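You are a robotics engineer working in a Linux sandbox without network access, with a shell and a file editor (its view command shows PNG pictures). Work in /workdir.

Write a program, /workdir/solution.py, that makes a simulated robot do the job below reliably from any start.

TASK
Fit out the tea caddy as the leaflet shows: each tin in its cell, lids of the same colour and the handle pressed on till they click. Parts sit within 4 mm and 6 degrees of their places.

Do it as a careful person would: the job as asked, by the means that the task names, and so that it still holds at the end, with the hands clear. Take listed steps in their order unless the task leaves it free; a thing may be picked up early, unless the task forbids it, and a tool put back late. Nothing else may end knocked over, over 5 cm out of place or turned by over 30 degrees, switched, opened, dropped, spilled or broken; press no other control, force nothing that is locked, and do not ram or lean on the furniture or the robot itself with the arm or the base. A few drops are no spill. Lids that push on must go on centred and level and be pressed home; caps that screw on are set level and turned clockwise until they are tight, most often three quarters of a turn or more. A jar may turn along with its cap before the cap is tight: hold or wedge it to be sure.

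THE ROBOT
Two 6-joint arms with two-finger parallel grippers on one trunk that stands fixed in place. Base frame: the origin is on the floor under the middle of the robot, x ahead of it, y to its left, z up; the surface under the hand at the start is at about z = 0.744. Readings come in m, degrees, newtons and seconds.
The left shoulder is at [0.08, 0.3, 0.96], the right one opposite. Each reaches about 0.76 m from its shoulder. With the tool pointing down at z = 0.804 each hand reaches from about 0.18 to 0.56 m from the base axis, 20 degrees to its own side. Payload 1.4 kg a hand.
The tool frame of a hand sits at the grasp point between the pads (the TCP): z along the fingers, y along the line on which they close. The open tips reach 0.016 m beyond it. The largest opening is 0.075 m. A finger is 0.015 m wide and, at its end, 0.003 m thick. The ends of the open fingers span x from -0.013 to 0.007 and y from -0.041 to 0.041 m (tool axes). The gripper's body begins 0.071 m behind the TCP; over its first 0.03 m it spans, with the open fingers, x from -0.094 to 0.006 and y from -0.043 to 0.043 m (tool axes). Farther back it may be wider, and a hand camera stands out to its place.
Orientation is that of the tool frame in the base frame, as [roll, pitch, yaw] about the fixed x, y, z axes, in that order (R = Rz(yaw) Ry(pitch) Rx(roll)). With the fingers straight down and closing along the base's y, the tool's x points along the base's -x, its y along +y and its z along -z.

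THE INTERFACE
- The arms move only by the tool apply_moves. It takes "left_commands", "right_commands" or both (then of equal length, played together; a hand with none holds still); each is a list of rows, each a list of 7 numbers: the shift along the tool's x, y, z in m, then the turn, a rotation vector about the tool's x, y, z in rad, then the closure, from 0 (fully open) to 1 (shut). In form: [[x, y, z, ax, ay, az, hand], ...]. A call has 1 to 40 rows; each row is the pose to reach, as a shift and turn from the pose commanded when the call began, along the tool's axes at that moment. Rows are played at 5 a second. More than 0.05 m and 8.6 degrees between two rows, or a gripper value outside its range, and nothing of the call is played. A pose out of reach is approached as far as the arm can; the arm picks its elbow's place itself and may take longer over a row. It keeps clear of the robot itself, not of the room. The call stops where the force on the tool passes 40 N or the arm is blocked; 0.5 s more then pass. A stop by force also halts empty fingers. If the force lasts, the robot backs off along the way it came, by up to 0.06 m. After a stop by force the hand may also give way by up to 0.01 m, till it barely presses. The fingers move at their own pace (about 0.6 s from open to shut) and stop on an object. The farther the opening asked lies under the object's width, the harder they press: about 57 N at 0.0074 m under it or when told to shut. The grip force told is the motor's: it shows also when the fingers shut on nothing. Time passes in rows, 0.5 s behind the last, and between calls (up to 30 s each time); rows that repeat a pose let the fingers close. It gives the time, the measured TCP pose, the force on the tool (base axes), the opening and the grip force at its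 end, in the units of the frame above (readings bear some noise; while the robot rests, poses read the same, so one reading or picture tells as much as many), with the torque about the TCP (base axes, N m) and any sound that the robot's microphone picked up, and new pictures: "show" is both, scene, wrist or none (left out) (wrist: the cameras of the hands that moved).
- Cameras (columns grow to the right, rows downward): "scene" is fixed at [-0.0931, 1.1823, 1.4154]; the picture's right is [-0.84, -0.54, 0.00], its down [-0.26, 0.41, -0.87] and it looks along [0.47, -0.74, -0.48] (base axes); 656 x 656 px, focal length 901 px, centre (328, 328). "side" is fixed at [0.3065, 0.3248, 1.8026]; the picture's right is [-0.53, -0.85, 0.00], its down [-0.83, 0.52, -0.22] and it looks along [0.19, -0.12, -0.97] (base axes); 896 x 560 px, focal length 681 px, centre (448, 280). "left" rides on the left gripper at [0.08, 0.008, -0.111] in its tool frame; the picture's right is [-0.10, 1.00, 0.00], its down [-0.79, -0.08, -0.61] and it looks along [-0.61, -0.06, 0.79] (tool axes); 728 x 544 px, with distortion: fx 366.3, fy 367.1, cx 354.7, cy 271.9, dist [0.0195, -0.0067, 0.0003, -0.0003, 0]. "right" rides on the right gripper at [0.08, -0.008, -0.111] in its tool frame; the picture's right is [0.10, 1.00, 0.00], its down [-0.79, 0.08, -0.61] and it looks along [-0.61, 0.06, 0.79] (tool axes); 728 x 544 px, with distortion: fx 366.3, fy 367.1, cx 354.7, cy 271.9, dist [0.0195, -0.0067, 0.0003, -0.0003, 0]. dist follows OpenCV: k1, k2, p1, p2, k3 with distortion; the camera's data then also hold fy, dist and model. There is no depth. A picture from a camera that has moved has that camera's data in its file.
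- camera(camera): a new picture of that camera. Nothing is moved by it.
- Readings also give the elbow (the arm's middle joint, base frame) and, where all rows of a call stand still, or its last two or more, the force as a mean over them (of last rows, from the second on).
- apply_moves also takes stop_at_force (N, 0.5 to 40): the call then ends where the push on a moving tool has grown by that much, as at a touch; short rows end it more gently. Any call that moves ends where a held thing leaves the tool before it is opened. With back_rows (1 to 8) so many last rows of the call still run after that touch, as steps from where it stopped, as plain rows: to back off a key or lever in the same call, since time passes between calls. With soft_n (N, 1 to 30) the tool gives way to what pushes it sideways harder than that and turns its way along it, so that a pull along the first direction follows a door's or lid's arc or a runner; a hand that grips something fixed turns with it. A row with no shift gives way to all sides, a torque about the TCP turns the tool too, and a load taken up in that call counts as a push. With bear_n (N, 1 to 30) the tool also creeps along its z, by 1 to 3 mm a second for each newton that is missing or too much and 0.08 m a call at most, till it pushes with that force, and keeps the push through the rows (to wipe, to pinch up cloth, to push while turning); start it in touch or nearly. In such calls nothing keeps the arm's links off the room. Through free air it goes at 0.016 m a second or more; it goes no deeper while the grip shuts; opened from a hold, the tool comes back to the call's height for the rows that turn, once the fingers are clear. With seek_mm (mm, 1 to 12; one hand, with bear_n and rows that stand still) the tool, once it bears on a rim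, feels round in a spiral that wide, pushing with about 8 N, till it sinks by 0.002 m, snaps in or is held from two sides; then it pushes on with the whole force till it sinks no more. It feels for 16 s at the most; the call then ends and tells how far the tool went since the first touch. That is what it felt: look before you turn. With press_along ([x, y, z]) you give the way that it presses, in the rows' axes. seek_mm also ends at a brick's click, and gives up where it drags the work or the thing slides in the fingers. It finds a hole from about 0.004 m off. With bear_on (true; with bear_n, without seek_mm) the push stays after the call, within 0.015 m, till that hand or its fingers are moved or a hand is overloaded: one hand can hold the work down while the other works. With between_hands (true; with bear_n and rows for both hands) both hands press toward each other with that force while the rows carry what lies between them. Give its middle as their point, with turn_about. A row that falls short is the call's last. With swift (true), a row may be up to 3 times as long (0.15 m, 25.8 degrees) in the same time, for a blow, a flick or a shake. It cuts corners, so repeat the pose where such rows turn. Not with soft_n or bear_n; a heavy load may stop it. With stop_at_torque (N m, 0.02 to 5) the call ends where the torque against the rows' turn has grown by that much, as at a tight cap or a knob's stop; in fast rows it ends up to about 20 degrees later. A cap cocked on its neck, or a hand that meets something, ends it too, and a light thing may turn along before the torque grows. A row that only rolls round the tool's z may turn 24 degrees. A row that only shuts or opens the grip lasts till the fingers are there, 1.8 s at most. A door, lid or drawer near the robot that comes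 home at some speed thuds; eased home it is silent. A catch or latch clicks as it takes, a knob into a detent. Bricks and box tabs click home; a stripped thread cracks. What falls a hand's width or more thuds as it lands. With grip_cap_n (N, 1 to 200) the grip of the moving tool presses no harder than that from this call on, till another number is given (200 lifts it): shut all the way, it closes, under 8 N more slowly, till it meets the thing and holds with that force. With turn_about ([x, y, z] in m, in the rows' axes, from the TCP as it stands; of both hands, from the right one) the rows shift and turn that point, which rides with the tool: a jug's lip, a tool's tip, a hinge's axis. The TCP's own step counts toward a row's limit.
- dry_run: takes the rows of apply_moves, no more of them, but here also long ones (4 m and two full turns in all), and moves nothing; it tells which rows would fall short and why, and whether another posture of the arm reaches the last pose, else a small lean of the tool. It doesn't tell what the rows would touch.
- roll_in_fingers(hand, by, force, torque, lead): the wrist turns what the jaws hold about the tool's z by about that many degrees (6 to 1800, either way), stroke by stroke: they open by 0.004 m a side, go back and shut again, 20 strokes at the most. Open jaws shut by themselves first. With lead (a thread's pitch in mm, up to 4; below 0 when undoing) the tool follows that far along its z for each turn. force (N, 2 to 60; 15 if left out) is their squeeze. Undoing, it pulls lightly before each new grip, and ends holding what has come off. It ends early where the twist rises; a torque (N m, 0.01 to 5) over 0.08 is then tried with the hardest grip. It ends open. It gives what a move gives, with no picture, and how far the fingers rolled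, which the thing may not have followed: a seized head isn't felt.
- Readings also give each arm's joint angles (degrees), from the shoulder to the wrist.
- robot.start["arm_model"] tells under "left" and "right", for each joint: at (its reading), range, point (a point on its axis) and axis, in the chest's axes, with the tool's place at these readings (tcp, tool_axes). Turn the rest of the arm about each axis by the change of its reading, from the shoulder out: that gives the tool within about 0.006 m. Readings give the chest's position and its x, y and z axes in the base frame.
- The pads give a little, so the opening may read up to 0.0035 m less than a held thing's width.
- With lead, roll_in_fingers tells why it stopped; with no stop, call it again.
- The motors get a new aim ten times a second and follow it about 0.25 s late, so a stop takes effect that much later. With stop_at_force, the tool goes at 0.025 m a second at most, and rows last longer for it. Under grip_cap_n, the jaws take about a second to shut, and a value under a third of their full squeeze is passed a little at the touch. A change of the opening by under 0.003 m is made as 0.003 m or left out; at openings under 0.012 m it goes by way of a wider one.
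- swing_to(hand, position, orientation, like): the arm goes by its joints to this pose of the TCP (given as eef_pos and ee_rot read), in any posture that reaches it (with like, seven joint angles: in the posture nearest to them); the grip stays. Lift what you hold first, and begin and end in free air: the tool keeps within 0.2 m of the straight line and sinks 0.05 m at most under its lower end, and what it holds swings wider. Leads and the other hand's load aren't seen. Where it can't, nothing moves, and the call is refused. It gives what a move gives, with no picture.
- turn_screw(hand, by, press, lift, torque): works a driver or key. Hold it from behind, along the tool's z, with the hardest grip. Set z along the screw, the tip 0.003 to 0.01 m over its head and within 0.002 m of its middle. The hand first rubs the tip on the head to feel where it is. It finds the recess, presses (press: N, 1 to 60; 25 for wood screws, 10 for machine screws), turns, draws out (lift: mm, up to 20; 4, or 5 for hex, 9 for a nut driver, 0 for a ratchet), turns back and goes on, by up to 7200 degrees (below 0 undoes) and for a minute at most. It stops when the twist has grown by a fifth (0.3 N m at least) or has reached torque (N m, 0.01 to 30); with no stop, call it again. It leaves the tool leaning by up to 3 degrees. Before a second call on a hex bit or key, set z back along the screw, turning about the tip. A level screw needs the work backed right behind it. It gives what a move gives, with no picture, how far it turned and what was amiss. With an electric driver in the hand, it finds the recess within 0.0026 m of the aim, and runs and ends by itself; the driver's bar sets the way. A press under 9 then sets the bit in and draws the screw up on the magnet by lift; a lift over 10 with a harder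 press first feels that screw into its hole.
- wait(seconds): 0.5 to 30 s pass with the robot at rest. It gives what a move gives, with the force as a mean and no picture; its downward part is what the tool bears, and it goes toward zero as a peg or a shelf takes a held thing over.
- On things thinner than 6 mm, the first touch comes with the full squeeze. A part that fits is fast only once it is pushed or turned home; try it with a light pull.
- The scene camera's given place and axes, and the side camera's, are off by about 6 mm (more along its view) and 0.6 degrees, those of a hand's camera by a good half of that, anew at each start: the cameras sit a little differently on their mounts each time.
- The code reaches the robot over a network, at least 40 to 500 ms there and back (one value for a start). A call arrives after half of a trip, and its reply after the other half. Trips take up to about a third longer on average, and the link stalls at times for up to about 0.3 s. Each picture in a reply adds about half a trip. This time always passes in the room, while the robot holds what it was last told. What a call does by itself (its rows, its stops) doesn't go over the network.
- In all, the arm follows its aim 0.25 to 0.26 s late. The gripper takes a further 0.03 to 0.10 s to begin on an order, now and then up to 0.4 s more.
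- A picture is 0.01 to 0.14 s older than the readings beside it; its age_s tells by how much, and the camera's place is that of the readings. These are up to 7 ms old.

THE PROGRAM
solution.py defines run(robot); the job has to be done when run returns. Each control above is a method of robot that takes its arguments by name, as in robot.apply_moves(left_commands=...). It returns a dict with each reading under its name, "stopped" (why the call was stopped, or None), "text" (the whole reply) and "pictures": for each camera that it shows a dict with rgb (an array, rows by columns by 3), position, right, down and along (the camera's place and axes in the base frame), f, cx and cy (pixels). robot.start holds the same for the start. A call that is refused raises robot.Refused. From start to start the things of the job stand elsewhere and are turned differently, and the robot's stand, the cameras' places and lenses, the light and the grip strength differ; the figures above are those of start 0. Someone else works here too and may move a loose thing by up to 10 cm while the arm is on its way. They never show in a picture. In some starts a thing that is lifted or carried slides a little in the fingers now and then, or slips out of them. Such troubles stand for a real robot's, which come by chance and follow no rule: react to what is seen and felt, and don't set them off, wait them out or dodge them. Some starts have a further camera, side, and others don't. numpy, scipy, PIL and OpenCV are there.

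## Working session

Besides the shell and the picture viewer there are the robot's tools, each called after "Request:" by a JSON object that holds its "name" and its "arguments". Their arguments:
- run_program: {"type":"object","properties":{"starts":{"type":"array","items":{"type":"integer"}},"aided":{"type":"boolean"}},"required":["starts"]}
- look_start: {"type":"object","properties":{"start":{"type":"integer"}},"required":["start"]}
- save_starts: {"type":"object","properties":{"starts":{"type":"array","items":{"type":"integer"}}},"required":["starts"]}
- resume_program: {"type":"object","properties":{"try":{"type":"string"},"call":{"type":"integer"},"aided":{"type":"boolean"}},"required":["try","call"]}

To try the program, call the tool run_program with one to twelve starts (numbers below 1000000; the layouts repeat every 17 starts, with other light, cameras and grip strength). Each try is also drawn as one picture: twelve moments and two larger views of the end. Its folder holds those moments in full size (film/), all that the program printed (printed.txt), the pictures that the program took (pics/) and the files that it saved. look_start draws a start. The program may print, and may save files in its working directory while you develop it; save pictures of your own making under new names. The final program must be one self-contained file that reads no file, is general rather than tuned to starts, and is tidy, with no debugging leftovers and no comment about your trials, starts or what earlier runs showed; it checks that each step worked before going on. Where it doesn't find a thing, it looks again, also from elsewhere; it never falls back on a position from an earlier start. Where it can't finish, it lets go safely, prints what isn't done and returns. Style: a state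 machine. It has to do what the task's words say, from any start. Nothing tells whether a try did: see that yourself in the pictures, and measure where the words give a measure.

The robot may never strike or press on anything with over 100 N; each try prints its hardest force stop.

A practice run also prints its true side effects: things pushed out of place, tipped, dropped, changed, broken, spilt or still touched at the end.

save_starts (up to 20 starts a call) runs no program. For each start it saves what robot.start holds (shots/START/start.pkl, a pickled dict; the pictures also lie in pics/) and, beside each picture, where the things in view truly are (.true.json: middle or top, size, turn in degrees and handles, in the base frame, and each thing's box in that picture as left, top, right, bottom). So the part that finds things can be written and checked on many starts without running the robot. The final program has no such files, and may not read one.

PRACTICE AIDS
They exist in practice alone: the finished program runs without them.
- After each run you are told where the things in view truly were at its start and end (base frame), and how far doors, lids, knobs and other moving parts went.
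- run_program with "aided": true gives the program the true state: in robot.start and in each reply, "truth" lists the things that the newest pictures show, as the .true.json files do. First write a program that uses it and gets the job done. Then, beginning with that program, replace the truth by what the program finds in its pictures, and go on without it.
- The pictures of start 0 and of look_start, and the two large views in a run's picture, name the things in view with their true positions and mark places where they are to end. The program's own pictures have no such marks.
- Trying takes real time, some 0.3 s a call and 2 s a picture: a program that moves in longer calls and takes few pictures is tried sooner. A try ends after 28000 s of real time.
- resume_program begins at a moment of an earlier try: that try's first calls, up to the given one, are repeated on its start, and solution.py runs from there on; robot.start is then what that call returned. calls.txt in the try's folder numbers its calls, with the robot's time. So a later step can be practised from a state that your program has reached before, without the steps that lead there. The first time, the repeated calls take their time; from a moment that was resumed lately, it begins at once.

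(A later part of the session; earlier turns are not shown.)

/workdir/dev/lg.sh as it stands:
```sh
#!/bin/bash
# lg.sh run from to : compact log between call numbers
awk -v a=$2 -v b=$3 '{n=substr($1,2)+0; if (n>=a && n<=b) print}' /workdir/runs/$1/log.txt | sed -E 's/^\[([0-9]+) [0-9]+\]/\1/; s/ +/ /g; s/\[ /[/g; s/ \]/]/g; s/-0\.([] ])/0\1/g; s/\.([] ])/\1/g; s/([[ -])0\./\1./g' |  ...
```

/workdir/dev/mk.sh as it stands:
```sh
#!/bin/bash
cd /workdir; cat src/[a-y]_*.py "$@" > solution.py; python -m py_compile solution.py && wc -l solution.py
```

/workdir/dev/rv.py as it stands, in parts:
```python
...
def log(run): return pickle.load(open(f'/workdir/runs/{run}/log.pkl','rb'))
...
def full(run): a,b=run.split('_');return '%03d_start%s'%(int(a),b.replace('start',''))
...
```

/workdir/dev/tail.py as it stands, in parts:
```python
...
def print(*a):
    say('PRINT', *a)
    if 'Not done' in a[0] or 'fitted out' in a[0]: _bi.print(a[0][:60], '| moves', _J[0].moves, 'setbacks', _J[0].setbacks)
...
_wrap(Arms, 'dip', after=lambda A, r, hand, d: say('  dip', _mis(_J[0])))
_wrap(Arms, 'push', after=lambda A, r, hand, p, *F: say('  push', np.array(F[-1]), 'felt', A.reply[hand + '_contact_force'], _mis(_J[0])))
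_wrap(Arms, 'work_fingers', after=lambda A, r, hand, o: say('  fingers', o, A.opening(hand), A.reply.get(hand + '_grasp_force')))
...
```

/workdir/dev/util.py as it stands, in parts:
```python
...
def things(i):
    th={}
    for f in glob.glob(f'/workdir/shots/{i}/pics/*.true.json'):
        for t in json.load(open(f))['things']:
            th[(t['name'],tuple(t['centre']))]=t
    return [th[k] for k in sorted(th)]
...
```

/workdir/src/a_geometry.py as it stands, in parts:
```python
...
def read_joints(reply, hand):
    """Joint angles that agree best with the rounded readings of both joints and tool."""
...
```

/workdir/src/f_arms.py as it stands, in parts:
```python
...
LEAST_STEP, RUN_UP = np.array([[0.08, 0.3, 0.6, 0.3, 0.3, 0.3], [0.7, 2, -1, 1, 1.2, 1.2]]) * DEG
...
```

Request:
{"name": "run_program", "arguments": {"starts": [14,10,15,1,4,8,9,3,11,0], "aided": true}}

```text
start 14: the program ran to its end; ended at 608 s after 198 calls; force stops 0; side effects: caddy long is still touched; picture: runs/024_start14/film.png
truly, at the start (base frame, m): tea caddy middle [0.725, 0.168, 0.755], turned -111.0 degrees; long divider middle [0.564, -0.251, 0.757], turned -123.0 degrees; short divider middle [0.497, -0.208, 0.757], turned -123.0 degrees; short divider middle [0.531, -0.23, 0.757], turned -123.0 degrees; green tea tin middle [0.443, 0.258, 0.769], turned 3.0 degrees; red tea tin middle [0.587, 0.374, 0.769], turned 49.0 degrees; yellow tea tin middle [0.473, 0.334, 0.769], turned -110.0 degrees; blue tea tin middle [0.598, 0.205, 0.769], turned 143.0 degrees; orange tea tin middle [0.736, 0.361, 0.769], turned 58.0 degrees; purple tea tin middle [0.527, 0.083, 0.769], turned 169.0 degrees; green tin lid middle [0.378, -0.247, 0.74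], turned -159.0 degrees; red tin lid middle [0.434, 0.091, 0.74], turned 77.0 degrees; yellow tin lid middle [0.382, -0.03, 0.74], turned 7.0 degrees; blue tin lid middle [0.544, -0.047, 0.74], turned -38.0 degrees; orange tin lid middle [0.718, -0.256, 0.74], turned -121.0 degrees; purple tin lid middle [0.399, -0.157, 0.74], turned -134.0 degrees
truly, at the end (base frame, m): tea caddy middle [0.501, 0.009, 0.755], turned -87.0 degrees; long divider middle [0.501, 0.008, 0.758], turned -87.0 degrees; short divider middle [0.487, -0.204, 0.757], turned -123.0 degrees; short divider middle [0.52, -0.226, 0.757], turned -123.0 degrees; green tea tin middle [0.392, 0.059, 0.769], turned 142.0 degrees; red tea tin middle [0.55, 0.38, 0.769], turned 39.0 degrees; yellow tea tin middle [0.473, 0.334, 0.769], turned -110.0 degrees; blue tea tin middle [0.49, 0.215, 0.769], turned -175.0 degrees; orange tea tin middle [0.736, 0.361, 0.769], turned 58.0 degrees; purple tea tin middle [0.358, -0.098, 0.769], turned 138.0 degrees; green tin lid middle [0.378, -0.247, 0.74], turned -159.0 degrees; red tin lid middle [0.35, -0.329, 0.74], turned 149.0 degrees; yellow tin lid middle [0.382, -0.03, 0.74], turned 7.0 degrees; blue tin lid middle [0.422, 0.171, 0.74], turned -18.0 degrees; orange tin lid middle [0.718, -0.256, 0.74], turned -121.0 degrees; purple tin lid middle [0.399, -0.157, 0.74], turned -134.0 degrees
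s, drive=BRACED_WRIST if wiggle else 1)
    ~~~~~~~~~~~~~~^^^^^^^^^^^^^^^^^^^^^^^^^^^^^^^^^^^^^^^^^^^^^^^^^^^^^^^^^^^^^^^^^^^^
  File "solution.py", line 2228, in g
    if after: after(s, r, *a, **k)
              ~~~~~^^^^^^^^^^^^^^^
TypeError: <lambda>() got an unexpected keyword argument 'drive'

start 10: the program ran to its end; ended at 303 s after 102 calls; force stops 0; side effects: caddy long is still touched; picture: runs/024_start10/film.png
truly, at the start (base frame, m): tea caddy middle [0.589, 0.099, 0.765], turned -105.0 degrees; long divider middle [0.57, -0.166, 0.767], turned -101.0 degrees; short divider middle [0.491, -0.15, 0.767], turned -101.0 degrees; short divider middle [0.531, -0.158, 0.767], turned -101.0 degrees; green tea tin middle [0.493, 0.503, 0.778], turned 131.0 degrees; red tea tin middle [0.753, 0.211, 0.778], turned 7.0 degrees; yellow tea tin middle [0.544, 0.361, 0.778], turned 153.0 degrees; blue tea tin middle [0.716, 0.053, 0.778], turned 108.0 degrees; orange tea tin middle [0.681, 0.45, 0.778], turned 3.0 degrees; purple tea tin middle [0.472, 0.182, 0.778], turned 46.0 degrees; green tin lid middle [0.439, -0.003, 0.75], turned 5.0 degrees; red tin lid middle [0.368, 0.181, 0.75], turned 164.0 degrees; yellow tin lid middle [0.44, -0.313, 0.75], turned -146.0 degrees; blue tin lid middle [0.793, -0.158, 0.75], turned -36.0 degrees; orange tin lid middle [0.337, -0.13, 0.75], turned -81.0 degrees; purple tin lid middle [0.454, 0.364, 0.75], turned -61.0 degrees
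truly, at the end (base frame, m): tea caddy middle [0.447, 0.078, 0.765], turned -105.0 degrees; long divider middle [0.447, 0.078, 0.797], turned -105.0 degrees; short divider middle [0.47, -0.154, 0.767], turned -101.0 degrees; short divider middle [0.51, -0.16, 0.767], turned -101.0 degrees; green tea tin middle [0.493, 0.503, 0.778], turned 131.0 degrees; red tea tin middle [0.753, 0.211, 0.778], turned 7.0 degrees; yellow tea tin middle [0.544, 0.361, 0.778], turned 153.0 degrees; blue tea tin middle [0.716, 0.053, 0.778], turned 108.0 degrees; orange tea tin middle [0.681, 0.45, 0.778], turned 3.0 degrees; purple tea tin middle [0.42, 0.269, 0.778], turned 65.0 degrees; green tin lid middle [0.42, -0.098, 0.75], turned -95.0 degrees; red tin lid middle [0.368, 0.181, 0.75], turned 164.0 degrees; yellow tin lid middle [0.44, -0.313, 0.75], turned -146.0 degrees; blue tin lid middle [0.793, -0.158, 0.75], turned -36.0 degrees; orange tin lid middle [0.337, -0.13, 0.75], turned -81.0 degrees; purple tin lid middle [0.454, 0.364, 0.75], turned -61.0 degrees
s, drive=BRACED_WRIST if wiggle else 1)
    ~~~~~~~~~~~~~~^^^^^^^^^^^^^^^^^^^^^^^^^^^^^^^^^^^^^^^^^^^^^^^^^^^^^^^^^^^^^^^^^^^^
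  File "solution.py", line 2228, in g
    if after: after(s, r, *a, **k)
              ~~~~~^^^^^^^^^^^^^^^
TypeError: <lambda>() got an unexpected keyword argument 'drive'

start 15: the program ran to its end; ended at 115 s after 41 calls; force stops 0; side effects: caddy long is still touched; picture: runs/024_start15/film.png
truly, at the start (base frame, m): tea caddy middle [0.497, 0.373, 0.765], turned -166.0 degrees; long divider middle [0.56, 0.047, 0.767], turned -82.0 degrees; short divider middle [0.481, 0.035, 0.767], turned -82.0 degrees; short divider middle [0.521, 0.041, 0.767], turned -82.0 degrees; green tea tin middle [0.549, 0.588, 0.779], turned 95.0 degrees; red tea tin middle [0.4, 0.49, 0.779], turned -101.0 degrees; yellow tea tin middle [0.387, 0.573, 0.779], turned 119.0 degrees; blue tea tin middle [0.332, 0.36, 0.779], turned 70.0 degrees; orange tea tin middle [0.224, 0.401, 0.779], turned 72.0 degrees; purple tea tin middle [0.283, 0.537, 0.779], turned 71.0 degrees; green tin lid middle [0.429, 0.22, 0.75], turned -84.0 degrees; red tin lid middle [0.207, 0.497, 0.75], turned -156.0 degrees; yellow tin lid middle [0.408, -0.087, 0.75], turned 102.0 degrees; blue tin lid middle [0.655, 0.142, 0.75], turned 21.0 degrees; orange tin lid middle [0.326, -0.012, 0.75], turned 89.0 degrees; purple tin lid middle [0.351, 0.112, 0.75], turned 144.0 degrees
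truly, at the end (base frame, m): tea caddy middle [0.494, 0.373, 0.765], turned -166.0 degrees; long divider middle [0.494, 0.373, 0.796], turned 14.0 degrees; short divider middle [0.471, 0.035, 0.767], turned -81.0 degrees; short divider middle [0.511, 0.042, 0.767], turned -81.0 degrees; green tea tin middle [0.549, 0.588, 0.779], turned 95.0 degrees; red tea tin middle [0.4, 0.49, 0.779], turned -101.0 degrees; yellow tea tin middle [0.387, 0.573, 0.779], turned 119.0 degrees; blue tea tin middle [0.332, 0.36, 0.779], turned 70.0 degrees; orange tea tin middle [0.224, 0.401, 0.779], turned 72.0 degrees; purple tea tin middle [0.283, 0.537, 0.779], turned 71.0 degrees; green tin lid middle [0.429, 0.22, 0.75], turned -84.0 degrees; red tin lid middle [0.207, 0.497, 0.75], turned -156.0 degrees; yellow tin lid middle [0.408, -0.087, 0.75], turned 102.0 degrees; blue tin lid middle [0.655, 0.142, 0.75], turned 21.0 degrees; orange tin lid middle [0.326, -0.012, 0.75], turned 89.0 degrees; purple tin lid middle [0.351, 0.112, 0.75], turned 144.0 degrees
s, drive=BRACED_WRIST if wiggle else 1)
    ~~~~~~~~~~~~~~^^^^^^^^^^^^^^^^^^^^^^^^^^^^^^^^^^^^^^^^^^^^^^^^^^^^^^^^^^^^^^^^^^^^
  File "solution.py", line 2228, in g
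    if after: after(s, r, *a, **k)
              ~~~~~^^^^^^^^^^^^^^^
TypeError: <lambda>() got an unexpected keyword argument 'drive'

start 1: the program ran to its end; ended at 191 s after 73 calls; force stops 0; side effects: caddy long is still touched; picture: runs/024_start1/film.png
truly, at the start (base frame, m): tea caddy middle [0.525, 0.358, 0.761], turned -81.0 degrees; long divider middle [0.614, 0.087, 0.763], turned -63.0 degrees; short divider middle [0.543, 0.052, 0.763], turned -63.0 degrees; short divider middle [0.579, 0.069, 0.763], turned -63.0 degrees; green tea tin middle [0.687, 0.693, 0.774], turned 151.0 degrees; red tea tin middle [0.286, 0.635, 0.774], turned 131.0 degrees; yellow tea tin middle [0.534, 0.543, 0.774], turned 60.0 degrees; blue tea tin middle [0.356, 0.303, 0.774], turned -74.0 degrees; orange tea tin middle [0.522, 0.682, 0.774], turned -119.0 degrees; purple tea tin middle [0.649, 0.346, 0.774], turned 38.0 degrees; green tin lid middle [0.421, 0.233, 0.746], turned 171.0 degrees; red tin lid middle [0.387, 0.397, 0.746], turned 24.0 degrees; yellow tin lid middle [0.37, 0.144, 0.746], turned 17.0 degrees; blue tin lid middle [0.446, -0.042, 0.746], turned -130.0 degrees; orange tin lid middle [0.389, 0.039, 0.746], turned -29.0 degrees; purple tin lid middle [0.377, 0.538, 0.746], turned 157.0 degrees
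truly, at the end (base frame, m): tea caddy middle [0.523, 0.358, 0.761], turned -81.0 degrees; long divider middle [0.523, 0.358, 0.764], turned 99.0 degrees; short divider middle [0.534, 0.052, 0.763], turned -62.0 degrees; short divider middle [0.569, 0.07, 0.763], turned -62.0 degrees; green tea tin middle [0.687, 0.693, 0.774], turned 151.0 degrees; red tea tin middle [0.286, 0.635, 0.774], turned 131.0 degrees; yellow tea tin middle [0.534, 0.543, 0.774], turned 60.0 degrees; blue tea tin middle [0.356, 0.303, 0.774], turned -74.0 degrees; orange tea tin middle [0.522, 0.682, 0.774], turned -119.0 degrees; purple tea tin middle [0.649, 0.346, 0.774], turned 38.0 degrees; green tin lid middle [0.421, 0.233, 0.746], turned 171.0 degrees; red tin lid middle [0.387, 0.397, 0.746], turned 24.0 degrees; yellow tin lid middle [0.37, 0.144, 0.746], turned 17.0 degrees; blue tin lid middle [0.446, -0.042, 0.746], turned -130.0 degrees; orange tin lid middle [0.389, 0.039, 0.746], turned -29.0 degrees; purple tin lid middle [0.377, 0.538, 0.746], turned 157.0 degrees
s, drive=BRACED_WRIST if wiggle else 1)
    ~~~~~~~~~~~~~~^^^^^^^^^^^^^^^^^^^^^^^^^^^^^^^^^^^^^^^^^^^^^^^^^^^^^^^^^^^^^^^^^^^^
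  File "solution.py", line 2228, in g
    if after: after(s, r, *a, **k)
              ~~~~~^^^^^^^^^^^^^^^
TypeError: <lambda>() got an unexpected keyword argument 'drive'

start 4: the program ran to its end; ended at 287 s after 92 calls; force stops 0; side effects: caddy long is still touched; picture: runs/024_start4/film.png
truly, at the start (base frame, m): tea caddy middle [0.498, 0.125, 0.762], turned -80.0 degrees; long divider middle [0.689, -0.091, 0.764], turned -84.0 degrees; short divider middle [0.609, -0.099, 0.764], turned -84.0 degrees; short divider middle [0.649, -0.095, 0.764], turned -84.0 degrees; green tea tin middle [0.45, 0.468, 0.775], turned 117.0 degrees; red tea tin middle [0.429, 0.272, 0.775], turned -7.0 degrees; yellow tea tin middle [0.358, 0.481, 0.775], turned 75.0 degrees; blue tea tin middle [0.559, 0.297, 0.775], turned 87.0 degrees; orange tea tin middle [0.338, 0.374, 0.775], turned -106.0 degrees; purple tea tin middle [0.546, 0.421, 0.775], turned -141.0 degrees; green tin lid middle [0.623, 0.223, 0.747], turned -57.0 degrees; red tin lid middle [0.237, 0.469, 0.747], turned -171.0 degrees; yellow tin lid middle [0.425, -0.077, 0.747], turned -23.0 degrees; blue tin lid middle [0.337, -0.114, 0.747], turned -34.0 degrees; orange tin lid middle [0.486, -0.213, 0.747], turned -107.0 degrees; purple tin lid middle [0.244, 0.383, 0.747], turned 91.0 degrees
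truly, at the end (base frame, m): tea caddy middle [0.497, 0.125, 0.762], turned -80.0 degrees; long divider middle [0.497, 0.125, 0.765], turned -80.0 degrees; short divider middle [0.405, -0.118, 0.764], turned -83.0 degrees; short divider middle [0.443, -0.113, 0.764], turned -83.0 degrees; green tea tin middle [0.45, 0.468, 0.775], turned 117.0 degrees; red tea tin middle [0.429, 0.272, 0.775], turned -7.0 degrees; yellow tea tin middle [0.358, 0.481, 0.775], turned 75.0 degrees; blue tea tin middle [0.559, 0.297, 0.775], turned 87.0 degrees; orange tea tin middle [0.338, 0.374, 0.775], turned -106.0 degrees; purple tea tin middle [0.546, 0.421, 0.775], turned -141.0 degrees; green tin lid middle [0.623, 0.223, 0.747], turned -57.0 degrees; red tin lid middle [0.237, 0.469, 0.747], turned -171.0 degrees; yellow tin lid middle [0.37, 0.06, 0.747], turned -173.0 degrees; blue tin lid middle [0.337, -0.114, 0.747], turned -34.0 degrees; orange tin lid middle [0.299, 0.009, 0.747], turned 113.0 degrees; purple tin lid middle [0.244, 0.383, 0.747], turned 91.0 degrees
s, drive=BRACED_WRIST if wiggle else 1)
    ~~~~~~~~~~~~~~^^^^^^^^^^^^^^^^^^^^^^^^^^^^^^^^^^^^^^^^^^^^^^^^^^^^^^^^^^^^^^^^^^^^
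  File "solution.py", line 2228, in g
    if after: after(s, r, *a, **k)
              ~~~~~^^^^^^^^^^^^^^^
TypeError: <lambda>() got an unexpected keyword argument 'drive'

start 8: the program ran to its end; ended at 390 s after 156 calls; force stops 0; side effects: caddy long is still touched; picture: runs/024_start8/film.png
truly, at the start (base frame, m): tea caddy middle [0.544, 0.033, 0.771], turned -99.0 degrees; long divider middle [0.595, -0.239, 0.773], turned -95.0 degrees; short divider middle [0.515, -0.232, 0.773], turned -95.0 degrees; short divider middle [0.555, -0.236, 0.773], turned -95.0 degrees; green tea tin middle [0.594, 0.245, 0.784], turned 81.0 degrees; red tea tin middle [0.43, 0.446, 0.784], turned 11.0 degrees; yellow tea tin middle [0.678, 0.024, 0.784], turned -85.0 degrees; blue tea tin middle [0.521, 0.359, 0.784], turned 102.0 degrees; orange tea tin middle [0.335, 0.352, 0.784], turned -72.0 degrees; purple tea tin middle [0.676, 0.36, 0.784], turned 75.0 degrees; green tin lid middle [0.394, 0.112, 0.756], turned 19.0 degrees; red tin lid middle [0.418, 0.2, 0.756], turned -9.0 degrees; yellow tin lid middle [0.4, -0.201, 0.756], turned 3.0 degrees; blue tin lid middle [0.39, -0.106, 0.756], turned 99.0 degrees; orange tin lid middle [0.384, 0.003, 0.756], turned -67.0 degrees; purple tin lid middle [0.417, 0.307, 0.756], turned -166.0 degrees
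truly, at the end (base frame, m): tea caddy middle [0.5, 0.014, 0.771], turned -98.0 degrees; long divider middle [0.5, 0.014, 0.774], turned -98.0 degrees; short divider middle [0.456, -0.227, 0.773], turned -96.0 degrees; short divider middle [0.496, -0.231, 0.773], turned -96.0 degrees; green tea tin middle [0.594, 0.245, 0.784], turned 81.0 degrees; red tea tin middle [0.43, 0.446, 0.784], turned 11.0 degrees; yellow tea tin middle [0.678, 0.024, 0.784], turned -85.0 degrees; blue tea tin middle [0.521, 0.359, 0.784], turned 102.0 degrees; orange tea tin middle [0.335, 0.352, 0.784], turned -72.0 degrees; purple tea tin middle [0.676, 0.36, 0.784], turned 75.0 degrees; green tin lid middle [0.394, 0.112, 0.756], turned 19.0 degrees; red tin lid middle [0.418, 0.2, 0.756], turned -9.0 degrees; yellow tin lid middle [0.4, -0.201, 0.756], turned 3.0 degrees; blue tin lid middle [0.39, -0.106, 0.756], turned 99.0 degrees; orange tin lid middle [0.384, 0.003, 0.756], turned -67.0 degrees; purple tin lid middle [0.417, 0.307, 0.756], turned -166.0 degrees
s, drive=BRACED_WRIST if wiggle else 1)
    ~~~~~~~~~~~~~~^^^^^^^^^^^^^^^^^^^^^^^^^^^^^^^^^^^^^^^^^^^^^^^^^^^^^^^^^^^^^^^^^^^^
  File "solution.py", line 2228, in g
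    if after: after(s, r, *a, **k)
              ~~~~~^^^^^^^^^^^^^^^
TypeError: <lambda>() got an unexpected keyword argument 'drive'

start 9: the program ran to its end; ended at 390 s after 153 calls; force stops 0; side effects: caddy long is still touched; picture: runs/024_start9/film.png
truly, at the start (base frame, m): tea caddy middle [0.532, 0.142, 0.768], turned -85.0 degrees; long divider middle [0.615, -0.157, 0.77], turned -94.0 degrees; short divider middle [0.535, -0.152, 0.77], turned -94.0 degrees; short divider middle [0.575, -0.155, 0.77], turned -94.0 degrees; green tea tin middle [0.657, 0.455, 0.782], turned 79.0 degrees; red tea tin middle [0.642, 0.352, 0.782], turned -136.0 degrees; yellow tea tin middle [0.397, 0.436, 0.782], turned -161.0 degrees; blue tea tin middle [0.461, 0.336, 0.782], turned -121.0 degrees; orange tea tin middle [0.362, 0.212, 0.782], turned -99.0 degrees; purple tea tin middle [0.706, 0.245, 0.782], turned 144.0 degrees; green tin lid middle [0.473, -0.024, 0.753], turned -21.0 degrees; red tin lid middle [0.381, 0.341, 0.753], turned -87.0 degrees; yellow tin lid middle [0.39, -0.049, 0.753], turned -98.0 degrees; blue tin lid middle [0.401, -0.21, 0.753], turned -92.0 degrees; orange tin lid middle [0.381, -0.13, 0.753], turned -61.0 degrees; purple tin lid middle [0.394, 0.092, 0.753], turned -21.0 degrees
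truly, at the end (base frame, m): tea caddy middle [0.488, 0.078, 0.768], turned -97.0 degrees; long divider middle [0.489, 0.078, 0.771], turned -97.0 degrees; short divider middle [0.439, -0.143, 0.77], turned -94.0 degrees; short divider middle [0.478, -0.146, 0.77], turned -94.0 degrees; green tea tin middle [0.657, 0.455, 0.782], turned 79.0 degrees; red tea tin middle [0.642, 0.352, 0.782], turned -136.0 degrees; yellow tea tin middle [0.397, 0.436, 0.782], turned -161.0 degrees; blue tea tin middle [0.461, 0.336, 0.782], turned -121.0 degrees; orange tea tin middle [0.362, 0.212, 0.782], turned -99.0 degrees; purple tea tin middle [0.706, 0.245, 0.782], turned 144.0 degrees; green tin lid middle [0.328, 0.018, 0.753], turned 9.0 degrees; red tin lid middle [0.381, 0.341, 0.753], turned -87.0 degrees; yellow tin lid middle [0.39, -0.049, 0.753], turned -98.0 degrees; blue tin lid middle [0.319, -0.2, 0.753], turned -172.0 degrees; orange tin lid middle [0.381, -0.13, 0.753], turned -61.0 degrees; purple tin lid middle [0.394, 0.092, 0.753], turned -21.0 degrees
s, drive=BRACED_WRIST if wiggle else 1)
    ~~~~~~~~~~~~~~^^^^^^^^^^^^^^^^^^^^^^^^^^^^^^^^^^^^^^^^^^^^^^^^^^^^^^^^^^^^^^^^^^^^
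  File "solution.py", line 2228, in g
    if after: after(s, r, *a, **k)
              ~~~~~^^^^^^^^^^^^^^^
TypeError: <lambda>() got an unexpected keyword argument 'drive'

start 3: the program ran to its end; ended at 197 s after 83 calls; force stops 0; side effects: caddy long is still touched; picture: runs/024_start3/film.png
truly, at the start (base frame, m): tea caddy middle [0.598, 0.065, 0.758], turned 6.0 degrees; long divider middle [0.567, -0.155, 0.76], turned -67.0 degrees; short divider middle [0.493, -0.186, 0.76], turned -67.0 degrees; short divider middle [0.53, -0.17, 0.76], turned -67.0 degrees; green tea tin middle [0.48, 0.32, 0.771], turned -39.0 degrees; red tea tin middle [0.647, 0.189, 0.771], turned -82.0 degrees; yellow tea tin middle [0.391, 0.314, 0.771], turned 159.0 degrees; blue tea tin middle [0.499, 0.198, 0.771], turned 4.0 degrees; orange tea tin middle [0.658, 0.423, 0.771], turned 90.0 degrees; purple tea tin middle [0.562, 0.354, 0.771], turned 120.0 degrees; green tin lid middle [0.377, -0.116, 0.743], turned 79.0 degrees; red tin lid middle [0.443, 0.417, 0.743], turned -6.0 degrees; yellow tin lid middle [0.39, -0.217, 0.743], turned -23.0 degrees; blue tin lid middle [0.51, -0.362, 0.743], turned -70.0 degrees; orange tin lid middle [0.406, -0.313, 0.743], turned 77.0 degrees; purple tin lid middle [0.408, 0.089, 0.743], turned -73.0 degrees
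truly, at the end (base frame, m): tea caddy middle [0.419, 0.062, 0.758], turned -17.0 degrees; long divider middle [0.419, 0.062, 0.761], turned -17.0 degrees; short divider middle [0.465, -0.196, 0.76], turned -67.0 degrees; short divider middle [0.5, -0.181, 0.76], turned -67.0 degrees; green tea tin middle [0.48, 0.32, 0.771], turned -39.0 degrees; red tea tin middle [0.647, 0.189, 0.771], turned -82.0 degrees; yellow tea tin middle [0.391, 0.314, 0.771], turned 159.0 degrees; blue tea tin middle [0.499, 0.198, 0.771], turned 4.0 degrees; orange tea tin middle [0.658, 0.423, 0.771], turned 90.0 degrees; purple tea tin middle [0.562, 0.354, 0.771], turned 120.0 degrees; green tin lid middle [0.377, -0.116, 0.743], turned 79.0 degrees; red tin lid middle [0.443, 0.417, 0.743], turned -6.0 degrees; yellow tin lid middle [0.39, -0.217, 0.743], turned -23.0 degrees; blue tin lid middle [0.51, -0.362, 0.743], turned -70.0 degrees; orange tin lid middle [0.406, -0.313, 0.743], turned 77.0 degrees; purple tin lid middle [0.4, 0.22, 0.743], turned 158.0 degrees
s, drive=BRACED_WRIST if wiggle else 1)
    ~~~~~~~~~~~~~~^^^^^^^^^^^^^^^^^^^^^^^^^^^^^^^^^^^^^^^^^^^^^^^^^^^^^^^^^^^^^^^^^^^^
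  File "solution.py", line 2228, in g
    if after: after(s, r, *a, **k)
              ~~~~~^^^^^^^^^^^^^^^
TypeError: <lambda>() got an unexpected keyword argument 'drive'

start 11: the program ran to its end; ended at 219 s after 82 calls; force stops 0; side effects: caddy long is still touched; picture: runs/024_start11/film.png
truly, at the start (base frame, m): tea caddy middle [0.474, -0.15, 0.756], turned -146.0 degrees; long divider middle [0.286, -0.365, 0.758], turned -138.0 degrees; short divider middle [0.232, -0.306, 0.758], turned -138.0 degrees; short divider middle [0.259, -0.336, 0.758], turned -138.0 degrees; green tea tin middle [0.642, -0.074, 0.769], turned 172.0 degrees; red tea tin middle [0.631, 0.072, 0.769], turned 72.0 degrees; yellow tea tin middle [0.434, -0.026, 0.769], turned 58.0 degrees; blue tea tin middle [0.327, -0.073, 0.769], turned -163.0 degrees; orange tea tin middle [0.8, -0.098, 0.769], turned 20.0 degrees; purple tea tin middle [0.71, 0.018, 0.769], turned -104.0 degrees; green tin lid middle [0.256, -0.184, 0.741], turned 92.0 degrees; red tin lid middle [0.499, 0.067, 0.741], turned -73.0 degrees; yellow tin lid middle [0.591, -0.216, 0.741], turned -151.0 degrees; blue tin lid middle [0.158, -0.219, 0.741], turned -177.0 degrees; purple tin lid middle [0.208, -0.085, 0.741], turned 145.0 degrees; caddy handle middle [0.313, -0.395, 0.793], turned -138.0 degrees
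truly, at the end (base frame, m): tea caddy middle [0.473, -0.15, 0.756], turned -146.0 degrees; long divider middle [0.473, -0.151, 0.785], turned -146.0 degrees; short divider middle [0.23, -0.304, 0.758], turned -138.0 degrees; short divider middle [0.257, -0.333, 0.758], turned -138.0 degrees; green tea tin middle [0.642, -0.074, 0.769], turned 172.0 degrees; red tea tin middle [0.631, 0.072, 0.769], turned 72.0 degrees; yellow tea tin middle [0.434, -0.026, 0.769], turned 58.0 degrees; blue tea tin middle [0.327, -0.073, 0.769], turned -163.0 degrees; orange tea tin middle [0.8, -0.098, 0.769], turned 20.0 degrees; purple tea tin middle [0.71, 0.018, 0.769], turned -104.0 degrees; green tin lid middle [0.256, -0.184, 0.741], turned 92.0 degrees; red tin lid middle [0.499, 0.067, 0.741], turned -73.0 degrees; yellow tin lid middle [0.573, -0.203, 0.741], turned -152.0 degrees; blue tin lid middle [0.158, -0.219, 0.741], turned -177.0 degrees; purple tin lid middle [0.208, -0.085, 0.741], turned 145.0 degrees; caddy handle middle [0.31, -0.393, 0.793], turned -138.0 degrees
s, drive=BRACED_WRIST if wiggle else 1)
    ~~~~~~~~~~~~~~^^^^^^^^^^^^^^^^^^^^^^^^^^^^^^^^^^^^^^^^^^^^^^^^^^^^^^^^^^^^^^^^^^^^
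  File "solution.py", line 2228, in g
    if after: after(s, r, *a, **k)
              ~~~~~^^^^^^^^^^^^^^^
TypeError: <lambda>() got an unexpected keyword argument 'drive'

start 0: the program ran to its end; ended at 281 s after 110 calls; force stops 0; side effects: caddy long is still touched; picture: runs/024_start0/film.png
truly, at the start (base frame, m): tea caddy middle [0.527, 0.186, 0.766], turned -84.0 degrees; long divider middle [0.655, -0.04, 0.768], turned -87.0 degrees; short divider middle [0.575, -0.044, 0.768], turned -87.0 degrees; short divider middle [0.615, -0.042, 0.768], turned -87.0 degrees; green tea tin middle [0.339, 0.387, 0.779], turned -168.0 degrees; red tea tin middle [0.451, 0.381, 0.779], turned 99.0 degrees; yellow tea tin middle [0.641, 0.268, 0.779], turned -166.0 degrees; blue tea tin middle [0.653, 0.123, 0.779], turned 71.0 degrees; orange tea tin middle [0.385, 0.247, 0.779], turned 168.0 degrees; purple tea tin middle [0.548, 0.367, 0.779], turned 20.0 degrees; green tin lid middle [0.42, -0.048, 0.751], turned 166.0 degrees; red tin lid middle [0.346, 0.524, 0.751], turned -77.0 degrees; yellow tin lid middle [0.392, 0.08, 0.751], turned 52.0 degrees; blue tin lid middle [0.473, -0.18, 0.751], turned 81.0 degrees; orange tin lid middle [0.362, -0.2, 0.751], turned 71.0 degrees; purple tin lid middle [0.378, 0.165, 0.751], turned 25.0 degrees
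truly, at the end (base frame, m): tea caddy middle [0.525, 0.186, 0.766], turned -84.0 degrees; long divider middle [0.525, 0.187, 0.798], turned -84.0 degrees; short divider middle [0.373, -0.056, 0.768], turned -86.0 degrees; short divider middle [0.413, -0.053, 0.768], turned -86.0 degrees; green tea tin middle [0.339, 0.387, 0.779], turned -168.0 degrees; red tea tin middle [0.451, 0.381, 0.779], turned 99.0 degrees; yellow tea tin middle [0.641, 0.268, 0.779], turned -166.0 degrees; blue tea tin middle [0.653, 0.123, 0.779], turned 71.0 degrees; orange tea tin middle [0.385, 0.247, 0.779], turned 168.0 degrees; purple tea tin middle [0.548, 0.367, 0.779], turned 20.0 degrees; green tin lid middle [0.313, 0.11, 0.751], turned -164.0 degrees; red tin lid middle [0.346, 0.524, 0.751], turned -77.0 degrees; yellow tin lid middle [0.392, 0.33, 0.751], turned -9.0 degrees; blue tin lid middle [0.314, 0.212, 0.751], turned 129.0 degrees; orange tin lid middle [0.362, -0.2, 0.751], turned 71.0 degrees; purple tin lid middle [0.378, 0.165, 0.751], turned 25.0 degrees
s, drive=BRACED_WRIST if wiggle else 1)
    ~~~~~~~~~~~~~~^^^^^^^^^^^^^^^^^^^^^^^^^^^^^^^^^^^^^^^^^^^^^^^^^^^^^^^^^^^^^^^^^^^^
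  File "solution.py", line 2228, in g
    if after: after(s, r, *a, **k)
              ~~~~~^^^^^^^^^^^^^^^
TypeError: <lambda>() got an unexpected keyword argument 'drive'
```

```bash
cd /workdir && export OMP_NUM_THREADS=1 && sed -i 's/lambda A, r, hand, p, \*F: say/lambda A, r, hand, p, *F, **k: say/' dev/tail.py && dev/mk.sh dev/tail.py && cat dev/fake.py | head -40; cat dev/track.py | head -30; cat dev/sm.py; python dev/sm.py 24
```

```text
2261 solution.py
"""kinematic stand-in for the robot, perception stubbed with the saved truth"""
import sys; sys.path.insert(0,'/workdir/dev')
import util,numpy as np
G={};exec(compile(open('/workdir/solution.py').read(),'/workdir/solution.py','exec'),G);globals().update(G)
class Fake:
    class Refused(Exception): pass
    def __init__(s,i):
        s.i=i;s.start=util.start(i);s.T={h:read_tool(s.start,h) for h in HANDS};s.w={h:75. for h in HANDS};s.t=0;s.calls=0;s.q={h:read_joints(s.start,h) for h in HANDS}
    def reply(s):
        r=dict(stopped=None,text='',time_s=s.t,pictures=s.start['pictures'])
        for h in HANDS:
            q=s.q[h];T=forward(h,q);a=q/DEG*([-1,1,1,1,-1,-1] if h=='left' else 1)+[0,0,90,0,90,0]
            r.update({h+'_eef_pos':T[:3,3]/1e3,h+'_ee_rot':Rotation.from_matrix(T[:3,:3]).as_euler('xyz',degrees=True),h+'_joint angles':np.insert(a,2,0),h+'_width':s.w[h]/1e3,h+'_contact_force':[0,0,0],h+'_grasp_force':30})
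        return r
    def swing_to(s,**k): return s.reply()
    def apply_moves(s,**k):
        s.calls+=1
        for h in HANDS:
            R=k.get(h+'_commands')
            if R:
                R=np.array(R);assert len(R)<=40;V=to_pose(np.vstack([np.zeros(6),R[:,:6]*[1e3,1e3,1e3,1,1,1]]));d=to_vector(inv(V[:-1])@V[1:])
                assert norm(d[:,:3],axis=1).max()<50 and norm(d[:,3:],axis=1).max()<8.6*DEG,d
                for c in inverse(h,s.T[h]@V[1:]):
                    F=FRICTION+FRICTION_PER_LEVER*abs(World.levers(h,s.q[h]));s.q[h]=np.clip(s.q[h],c-F,c+F)
                s.T[h]=s.T[h]@V[-1];s.w[h]=75*(1-R[-1,6]) or G['_J'][0].move.handling.width;n=len(R)
        s.t+=n*.2+.8;return s.reply()
def fill(w,L,i):
    th=util.things(i);z=np.mean([t['foot_top_z'][0] for t in th if ' tin' in t['name']])*1e3
    w.put('table',None,shift(z=z),spread())
    for t in th:
        n={'tea caddy':'caddy','long divider':'rack'}.get(t['name']) or (t['name'].split()[0]+(' lid' if 'lid' in t['name'] else ' tin'))
        if n in ON_TABLE: L.place(w,n,shift(*np.array(t['centre'][:2])*1e3)@turn('z',t['yaw']*DEG*(n in('caddy','rack'))),spread())
    for n in w.bodies:
        if n in SHAPES: L.sightings[n]=5
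    L.label_votes=5
def stub(i):
    def study(L,p,wanted=()):
        w=L.world
        if 'caddy' not in w.bodies: fill(w,L,i)
        if p.hand and p.camera not in w.bodies: w.put(p.camera,p.hand,inv(forward(p.hand,w.stance[p.hand][0]))@p.told_pose,spread())
"""track.py run name : the true path of a thing (changes only)"""
import sys; sys.path.insert(0,'/workdir/dev')
from rv import *
last=None;ln=0
for e in log(full(sys.argv[1])):
    for t in e['r'].get('truth') or []:
        if t['name']==sys.argv[2]:
            c=np.array(t['centre'])*1e3
            if last is None or norm(c-last)>float((sys.argv+[4])[3]): print('(%d)%d:%s/%d'%(ln,e['n'],c.round().astype(int),t['tilt']),end=' ');last=c
            ln=e['n']
print()
"""sm.py RUN[_start] : one line per start: move:calls/dips!setbacks"""
import sys,re,glob
for a in sys.argv[1:]:
  r,_,s=a.partition('_')
  for f in sorted(glob.glob('/workdir/runs/%03d_start%s/log.txt'%(int(r),s or '*'))):
    out=[];cur=None;n=0
    def flush():
        if cur: out.append('%s@%d'%(cur[0],cur[1])+('/%d'%cur[2] if cur[2]>1 else '')+''.join('!'+k+('*%d'%v if v>1 else '') for k,v in cur[3].items()))
    for l in open(f):
        m=re.match(r'\[(\d+) ',l)
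        if not m: continue
        n=int(m[1])
        if '== MOVE' in l:
            flush();w=l.split('MOVE ')[1].split(' ->')[0].split();nm=w[0][:2]+(w[-2][0].upper() if len(w)>2 else '')
            cur=[('[%s]'%nm if '-> table' in l else nm),n,0,{}]
        elif cur and ' dip' in l: cur[2]+=1
        elif 'Traceback' in l: out.append('CRASH')
        elif cur and 'PRINT' in l and ':' in l and 'Not done' not in l:
            t=l.split('PRINT ')[1].strip();k=t[:3]+':'+'_'.join(t.split()[-2:]);cur[3][k]=cur[3].get(k,0)+1
    flush();print(f.split('/')[-2][9:]+':',' '.join(out)[:700],'end',n)
0: [grL]@8 [blL]@25 [yeL]@40 [ra]@58 CRASH loD@81 end 110
1: loD@8 CRASH loD@12/2 end 73
10: [grL]@8 [puT]@25 [ca]@42 CRASH loD@63 end 102
11: CRASH loD@48 end 82
14: [blL]@8 [blT]@26 [puT]@43 [reT]@62 [reL]@78 [reL]@96 [grT]@113 [ca]@131 CRASH loD@162 end 198
15: CRASH loD@8 end 41
3: [puL]@8 [ca]@25 [ra]@47 CRASH loD@61 end 83
4: [yeL]@8 [orL]@25 [ra]@42 CRASH loD@65 end 92
8: [ca]@8 [ra]@25 CRASH loD@41/3 end 156
9: [grL]@8 [ca]@28 [ra]@46 [blL]@62 [ra]@79 CRASH loD@92/2 end 153
```

```bash
cd /workdir && export OMP_NUM_THREADS=1 && (timeout 250 python dev/fake.py 33 2>&1 | tail -3); dev/lg.sh 024_start8 52 156 130 | grep -v "^[0-9]* settle 0" | head -75
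```

```text
    ~~~~~~~~~~~~~~^^^^^^^^^^^^^^^^^^^^^^^^^^^^^^^^^^^^^^^^^^^^^^^^^^^^^^^^^^^^^^^^^^^^
TypeError: stub.<locals>.push() got an unexpected keyword argument 'drive'

52 look lr ca ra loD 13 [5 -4.9 57.3 5 -5 60.1] lean [-.9 1.8]
52 ENTER
53 settle 1 3 [.8 -.1 1.6 .3 -.1 .1]
56 settle 3 .30 [-1.3 -.1 -3.6 .3 .2 0]
57 look lr ca ra loD 13 [1.6 -1.2 42.6 1.6 -1.3 42] lean [.2 .7]
66 settle 9 .30 [-.1 -.5 -3.3 0 .2 .1]
67 look lr ca ra loD 13 [-.1 -.1 41.7 -.1 -.7 42] lean [-.1 .5]
71 settle 4 .30 [-2.2 .2 -5.5 .2 .4 .2]
72 look lr ca ra loD 13 [1 -1.4 43 1 -2 44.2] lean [-.4 .8]
81 settle 9 .30 [-3.5 -.4 -6.6 .1 .5 .1]
82 look lr ca ra loD 13 [1.4 -1.2 43.9 1.4 -1.6 45.3] lean [-.5 .7]
83 dip [-1.7 2 37.3 -1.7 1.5 36.5] lean [.2 0]
84 look lr ca ra loD 13 [-1.3 1.9 38.1 -1.3 1.3 37.8] lean [.1 .1]
85 go [.1 .1 4.2 0 0 0] [-1.2 1.9 38.6 -1.2 1.3 38.4] lean [.1 .1]
94 settle 9 .30 [-6.8 -.3 -11 .1 .9 .1]
95 look lr ca ra loD 13 [3.9 -4.7 47.8 3.8 -5.4 51] lean [-1 1.5]
104 settle 9 .30 [.8 .3 -2 .2 .1 .2]
105 look lr ca ra loD 13 [-.8 -.1 41.6 -.8 -1.5 40.7] lean [.3 .3]
111 settle 6 .30 [-1 0 -4.4 .1 .2 0]
112 look lr ca ra loD 13 [0 -.6 42.6 0 -1 42.4] lean [.1 .5]
118 settle 6 .30 [-1.2 0 -3.6 .1 .2 .1]
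119 look lr ca ra loD 13 [.1 0 42 .1 -.4 42.2] lean [-.1 .2]
120 dip [-3 3.3 37.3 -3 2.9 35.4] lean [.6 -.6]
121 look lr ca ra loD 13 [-2.4 2.6 38.7 -2.4 2.3 37.1] lean [.5 -.4]
122 go [-4.3 -.3 -6.1 0 .5 0] [.5 -.3 49.2 .5 -.6 49.6] lean [-.1 .3]
128 settle 6 .30 [-.9 .1 -3.9 .1 0 0]
129 look lr ca ra loD 13 [-.2 .1 41.9 -.2 -.2 41.4] lean [.2 0]
134 settle 5 .30 [-1.3 -.5 -3.3 .1 .2 -.1]
135 look lr ca ra loD 13 [.1 1.8 38.2 .1 2 38.3] lean [0 0]
139 settle 4 .30 [-1.7 -.3 -4.5 0 .3 0]
140 look lr ca ra loD 13 [2.6 -2.6 47.2 2.6 -2.8 49.7] lean [-.8 .9]
148 settle 8 .30 [-1.5 .1 -3.1 0 .1 0]
149 look lr ca ra loD 13 [.6 -.8 41.7 .6 -.9 41.7] lean [0 .1]
150 dip [-.7 .4 30.2 -.8 .3 28.2] lean [.7 -.6]
151 look lr ca ra loD 13 [-.3 .3 29.8 -.4 .2 27.9] lean [.6 -.7]
151 LOWER
152 go [1 .4 3.7 0 -.2 0] [-.8 .5 14.6 -.8 .4 13.7] lean [.3 -.3]
153 look lr ca ra loD 12 [-.4 .3 11.8 -.4 .2 10.9] lean [.3 -.2]
154 go [.7 .3 -.1 0 -.1 .1] [-.7 .4 .2 -.7 .2 -.4] lean [.2 -.1]
155 look lr ca ra loD 12 [0 .3 .1 0 .2 .3] lean [-.1 -.2]
155 PRESS
156 Traceback (most recent call last):
```

```bash
cd /workdir && export OMP_NUM_THREADS=1 && sed -i 's/def push(A,hand,p,\*F)/def push(A,hand,p,*F,**k)/' dev/fake.py; grep -n "def push" dev/fake.py; cat > /tmp/s.py <<'E'
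import sys; sys.path.insert(0,'/workdir/dev')
from rv import *
L=log(full(sys.argv[1])); h=sys.argv[2]; a,b=map(int,sys.argv[3:5])
q0=read_joints(L[b]['r'],h); print(np.degrees(q0))
for e in L[a:b+1]:
    q=read_joints(e['r'],h); rows=e['kw'].get(h+'_commands',[])
    print(e['n'],e['by'][:6],len(rows),'q',np.degrees(q-q0)[:4],'c-q',np.degrees(e['cmd'][h]-q)[:4],'b+f',np.degrees(e['bias'][h]+e['fric'][h]*np.sign(RUN_UP))[1:4])
E
python /tmp/s.py 24_8 right 85 112 | sed -E 's/ +/ /g; s/([[ -])0\./\1./g'; grep MOVE runs/024_start8/log.txt
```

```text
43:    def push(a,*k): a.clicks+=1
[ 34.36 64.89 -53.52 63.57 -15.8 -45.37]
85 go 5 q [-.11 -.25 1.41 -.81] c-q [ .05 -.21 -2.19 1.98] b+f [-.3 .05 -.02]
86 settle 13 q [-.2 .13 -1.17 -.09] c-q [ .12 1.89 -.49 1.14] b+f [-.08 .43 .13]
87 settle 11 q [ .01 .24 .45 -.17] c-q [ .45 1.97 -1.69 1.36] b+f [-.01 .18 .25]
88 settle 14 q [-.16 .47 .28 .1 ] c-q [ .19 1.82 -1.81 1.24] b+f [-.02 .01 .27]
89 settle 12 q [-.13 -.15 .63 -.29] c-q [ .01 2.43 -2.34 1.65] b+f [ .14 -.16 .39]
90 settle 14 q [-.2 .22 -.51 -.1 ] c-q [ .09 2.22 -1.37 1.59] b+f [ .2 -.2 .46]
91 settle 11 q [-.25 1.18 -1.17 .86] c-q [ .08 1.32 -.74 .7 ] b+f [ .03 -.05 .29]
92 settle 12 q [-.25 .87 -.71 .52] c-q [ .02 1.45 -1.05 .88] b+f [-.1 -.03 .19]
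93 settle 12 q [-.24 .77 -.5 .43] c-q [ .02 1.44 -1.28 .9 ] b+f [-.2 -.08 .12]
94 settle 12 q [-.13 .22 -1.58 .11] c-q [-.08 1.89 -.25 1.15] b+f [-.14 .09 .15]
95 look 1 q [-.19 . -1.36 .04] c-q [ .08 -. -.17 .15] b+f [-.14 .09 .15]
96 settle 11 q [ .02 .63 -.79 .42] c-q [ .53 1.87 -1.45 1.3 ] b+f [-.05 -.24 .3 ]
97 settle 12 q [ .03 -.11 -.89 .32] c-q [ .56 2.69 -1.69 1.55] b+f [ .2 -.39 .42]
98 settle 11 q [ .06 .69 -.27 .36] c-q [ .56 2.14 -2.47 1.64] b+f [ .22 -.57 .5 ]
99 settle 12 q [-.02 1.32 -1.53 1.18] c-q [ .15 1.52 -1.37 .89] b+f [ .05 -.49 .35]
100 settle 12 q [-.07 .84 -.99 .79] c-q [ .11 1.83 -1.83 1.11] b+f [ .02 -.57 .29]
101 settle 11 q [-.1 .59 -1.82 .61] c-q [ .09 2.05 -1.08 1.25] b+f [ .06 -.41 .3 ]
102 settle 11 q [-.12 1.01 -1.28 .82] c-q [ .09 1.66 -1.45 1.03] b+f [-.02 -.4 .24]
103 settle 12 q [-.09 .25 -.34 .15] c-q [ .04 2.35 -2.4 1.64] b+f [ .12 -.57 .37]
104 settle 11 q [-.09 .5 -.26 .25] c-q [ .06 2.25 -2.65 1.69] b+f [ .19 -.74 .48]
105 look 1 q [-.07 .63 -.86 .63] c-q [ .04 -.2 .23 -.14] b+f [ .19 -.74 .48]
106 settle 12 q [ .06 .39 -.66 .17] c-q [ .5 1.88 -1.42 1.32] b+f [ .06 -.46 .41]
107 settle 12 q [ .07 .1 -.88 .22] c-q [ .56 2.02 -.87 1.18] b+f [ .09 -.21 .34]
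108 settle 11 q [-.01 .21 .74 -.26] c-q [ .14 1.92 -2.2 1.56] b+f [ .08 -.38 .42]
109 settle 12 q [ .1 .99 -1.17 .63] c-q [ .55 1.15 -.5 .79] b+f [-.09 -.21 .26]
110 settle 12 q [. .09 .05 .08] c-q [ .16 1.88 -1.53 1.19] b+f [-.07 -.28 .25]
111 settle 11 q [-.06 -. .2 -.1 ] c-q [ .13 2.01 -1.75 1.37] b+f [-.01 -.39 .3 ]
112 look 1 q [. . . .] c-q [-. -.16 .01 .05] b+f [-.01 -.39 .3 ]
[8 19] == MOVE caddy left -> table cost 0.4 tilt 20 from [543.  34.] to [503.  14.]
[25 59] == MOVE rack right -> table cost 0.9 tilt 20 from [ 595. -239.] to [ 535. -234.]
[41 96] == MOVE long divider right -> caddy cost 3.8 tilt 21 from [ 545. -233.] to [503.  15.]
```

```bash
cd /workdir && export OMP_NUM_THREADS=1 && sed -i 's/def push(a,\*k): a.clicks+=1/def push(a,*k,**kw): a.clicks+=1/' dev/fake.py; sed -n 40,60p dev/fake.py; (timeout 500 python dev/fake.py 33 2>&1 | tail -3); python dev/track.py 24_14 "red tea tin"; python dev/track.py 24_11 "yellow tin lid"; dev/lg.sh 024_start11 8 48 | grep -v settle | tr '\n' ';' | cut -c1-700
```

```text
        if p.hand and p.camera not in w.bodies: w.put(p.camera,p.hand,inv(forward(p.hand,w.stance[p.hand][0]))@p.told_pose,spread())
        return [n for n in SHAPES if n in w.bodies]
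    Lookout.study=study;Lookout.confirm=lambda L,p,n:(n,{})
    def push(a,*k,**kw): a.clicks+=1
    Arms.push=push
    def gs(g,w,p):
        import os,pickle
        f='/workdir/maps/%d.pkl'%i
        if os.path.exists(f): g.views,g.votes=pickle.load(open(f,'rb'))
        else: g.views+=1;g.votes+=1
    Ground.study=gs
if __name__=='__main__':
    import os;os.chdir('/tmp');i=int(sys.argv[1]);stub(i);G['run'](Fake(i));T=G['_TXT'];G['_bi'].print('\n'.join(T) if len(sys.argv)>2 else '\n'.join(l for l in T if ('MOVE' in l and ('table' in l or float(l.split('cost ')[1].split()[0])>6)) or 'Trace' in l or 'PRINT' in l)[:1100])
[291 614] == MOVE yellow lid right -> yellow tin cost 20.7 tilt 44 from [ 665. -110.] to [500.  67.]
[292 614] PRINT REACH: no free path
[293 6
(0)0:[587 374 769]/0 (69)70:[585 373 820]/0 (70)71:[545 378 817]/0 (72)73:[550 380 769]/0 
(0)0:[ 591 -216  741]/0 (26)27:[ 573 -203  741]/0 
8 look lr ca ra grL reL yeL puL grT reT yeT blT orT puT loD fiSD ha 15 ;8 SEARCH;11 look lrs ca ra grL reL yeL blL puL grT reT yeT blT orT puT loD fiSD seSD ha 17 ;13 look lrs ca ra grL reL yeL blL puL grT reT yeT blT orT puT loD fiSD seSD ha 17 ;16 look rls ca ra grL reL yeL blL puL grT reT yeT blT orT puT loD fiSD seSD ha 17 ;19 look lrs ca ra grL reL yeL blL puL grT reT yeT blT orT puT loD fiSD seSD ha 17 ;21 look lrs ca ra grL reL yeL blL puL grT reT yeT blT orT puT loD fiSD seSD ha 17 ;23 look lrs ca ra grL reL yeL blL grT reT yeT blT orT puT loD fiSD seSD ha 16 ;26 look rls ca ra grL reL yeL blL puL grT reT yeT blT orT puT loD fiSD seSD ha 17 ;28 look rls ca ra grL reL yeL blL puL grT 
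```

```bash
cd /workdir && export OMP_NUM_THREADS=1 && python - <<'E'
import sys; sys.path.insert(0,'dev')
import util,numpy as np,os
P=[]
for i in range(97):
    try: th=util.things(i)
    except Exception as e: continue
    names={t['name'] for t in th}
    miss=[c+s for c in 'green red yellow blue orange purple'.split() for s in (' tea tin',' tin lid') if c+s not in names]
    if miss: print(i,'missing',miss)
    if i%17==11: print(i,[(t['name'][:2],round(t['centre'][0],2),round(t['centre'][1],2)) for t in th if 'lid' in t['name']])
    P+=[t['centre'][:2] for t in th]
P=np.array(P);print(P.min(0),P.max(0))
H,_,_=np.histogram2d(P[:,0],P[:,1],[np.arange(0,1.01,.1),np.arange(-.8,.81,.1)]);print(H.astype(int))
E
grep -c . runs/024_start11/log.txt; ls runs/024_start11/pics | head -5
```

```text
11 missing ['orange tin lid']
11 [('bl', 0.16, -0.22), ('gr', 0.26, -0.18), ('pu', 0.21, -0.09), ('re', 0.5, 0.07), ('ye', 0.59, -0.22)]
28 [('bl', 0.36, -0.06), ('gr', 0.41, 0.03), ('or', 0.33, -0.24), ('pu', 0.31, 0.07), ('re', 0.4, 0.38), ('ye', 0.67, 0.25)]
45 missing ['orange tin lid']
45 [('bl', 0.16, -0.22), ('gr', 0.26, -0.18), ('pu', 0.21, -0.09), ('re', 0.5, 0.07), ('ye', 0.59, -0.22)]
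62 missing ['orange tin lid']
62 [('bl', 0.16, -0.22), ('gr', 0.26, -0.18), ('pu', 0.21, -0.09), ('re', 0.5, 0.07), ('ye', 0.59, -0.22)]
79 [('bl', 0.36, -0.06), ('gr', 0.41, 0.03), ('or', 0.33, -0.24), ('pu', 0.31, 0.07), ('re', 0.4, 0.38), ('ye', 0.67, 0.25)]
96 [('bl', 0.36, -0.06), ('gr', 0.41, 0.03), ('or', 0.33, -0.24), ('pu', 0.31, 0.07), ('re', 0.4, 0.38), ('ye', 0.67, 0.25)]
[ 0.158 -0.512] [1.024 0.735]
[[ 0  0  0  0  0  0  0  0  0  0  0  0  0  0  0  0]
 [ 0  0  0  0  0  3  0  0  0  0  0  0  0  0  0  0]
 [ 0  0  0  1 12  1  8  3  0  2  5 14 17  4  2  0]
 [ 0  0  0  0 11 41 60 44 45 37 30 56 18 12  0  0]
 [ 0  0  0  2 24 57 37 44 47 44 54 61 26  8  0  1]
 [ 0  0  1  4 11 56 62 27 50 33 30 46 17  7  1  0]
 [ 0  0  0  5  1 18 29 49 26 41 37 33 22  0  1  1]
 [ 0  0  0  0  3 35  8  1 15 11 15 10  3  0  0  0]
 [ 0  0  0  0  0  0  0  4  1  3  1  0  0  0  0  0]
 [ 0  0  0  0  0  0  0  0  2  0  0  0  0  0  0  0]]
68
000_left.json
000_left.png
000_right.json
000_right.png
000_scene.json
```

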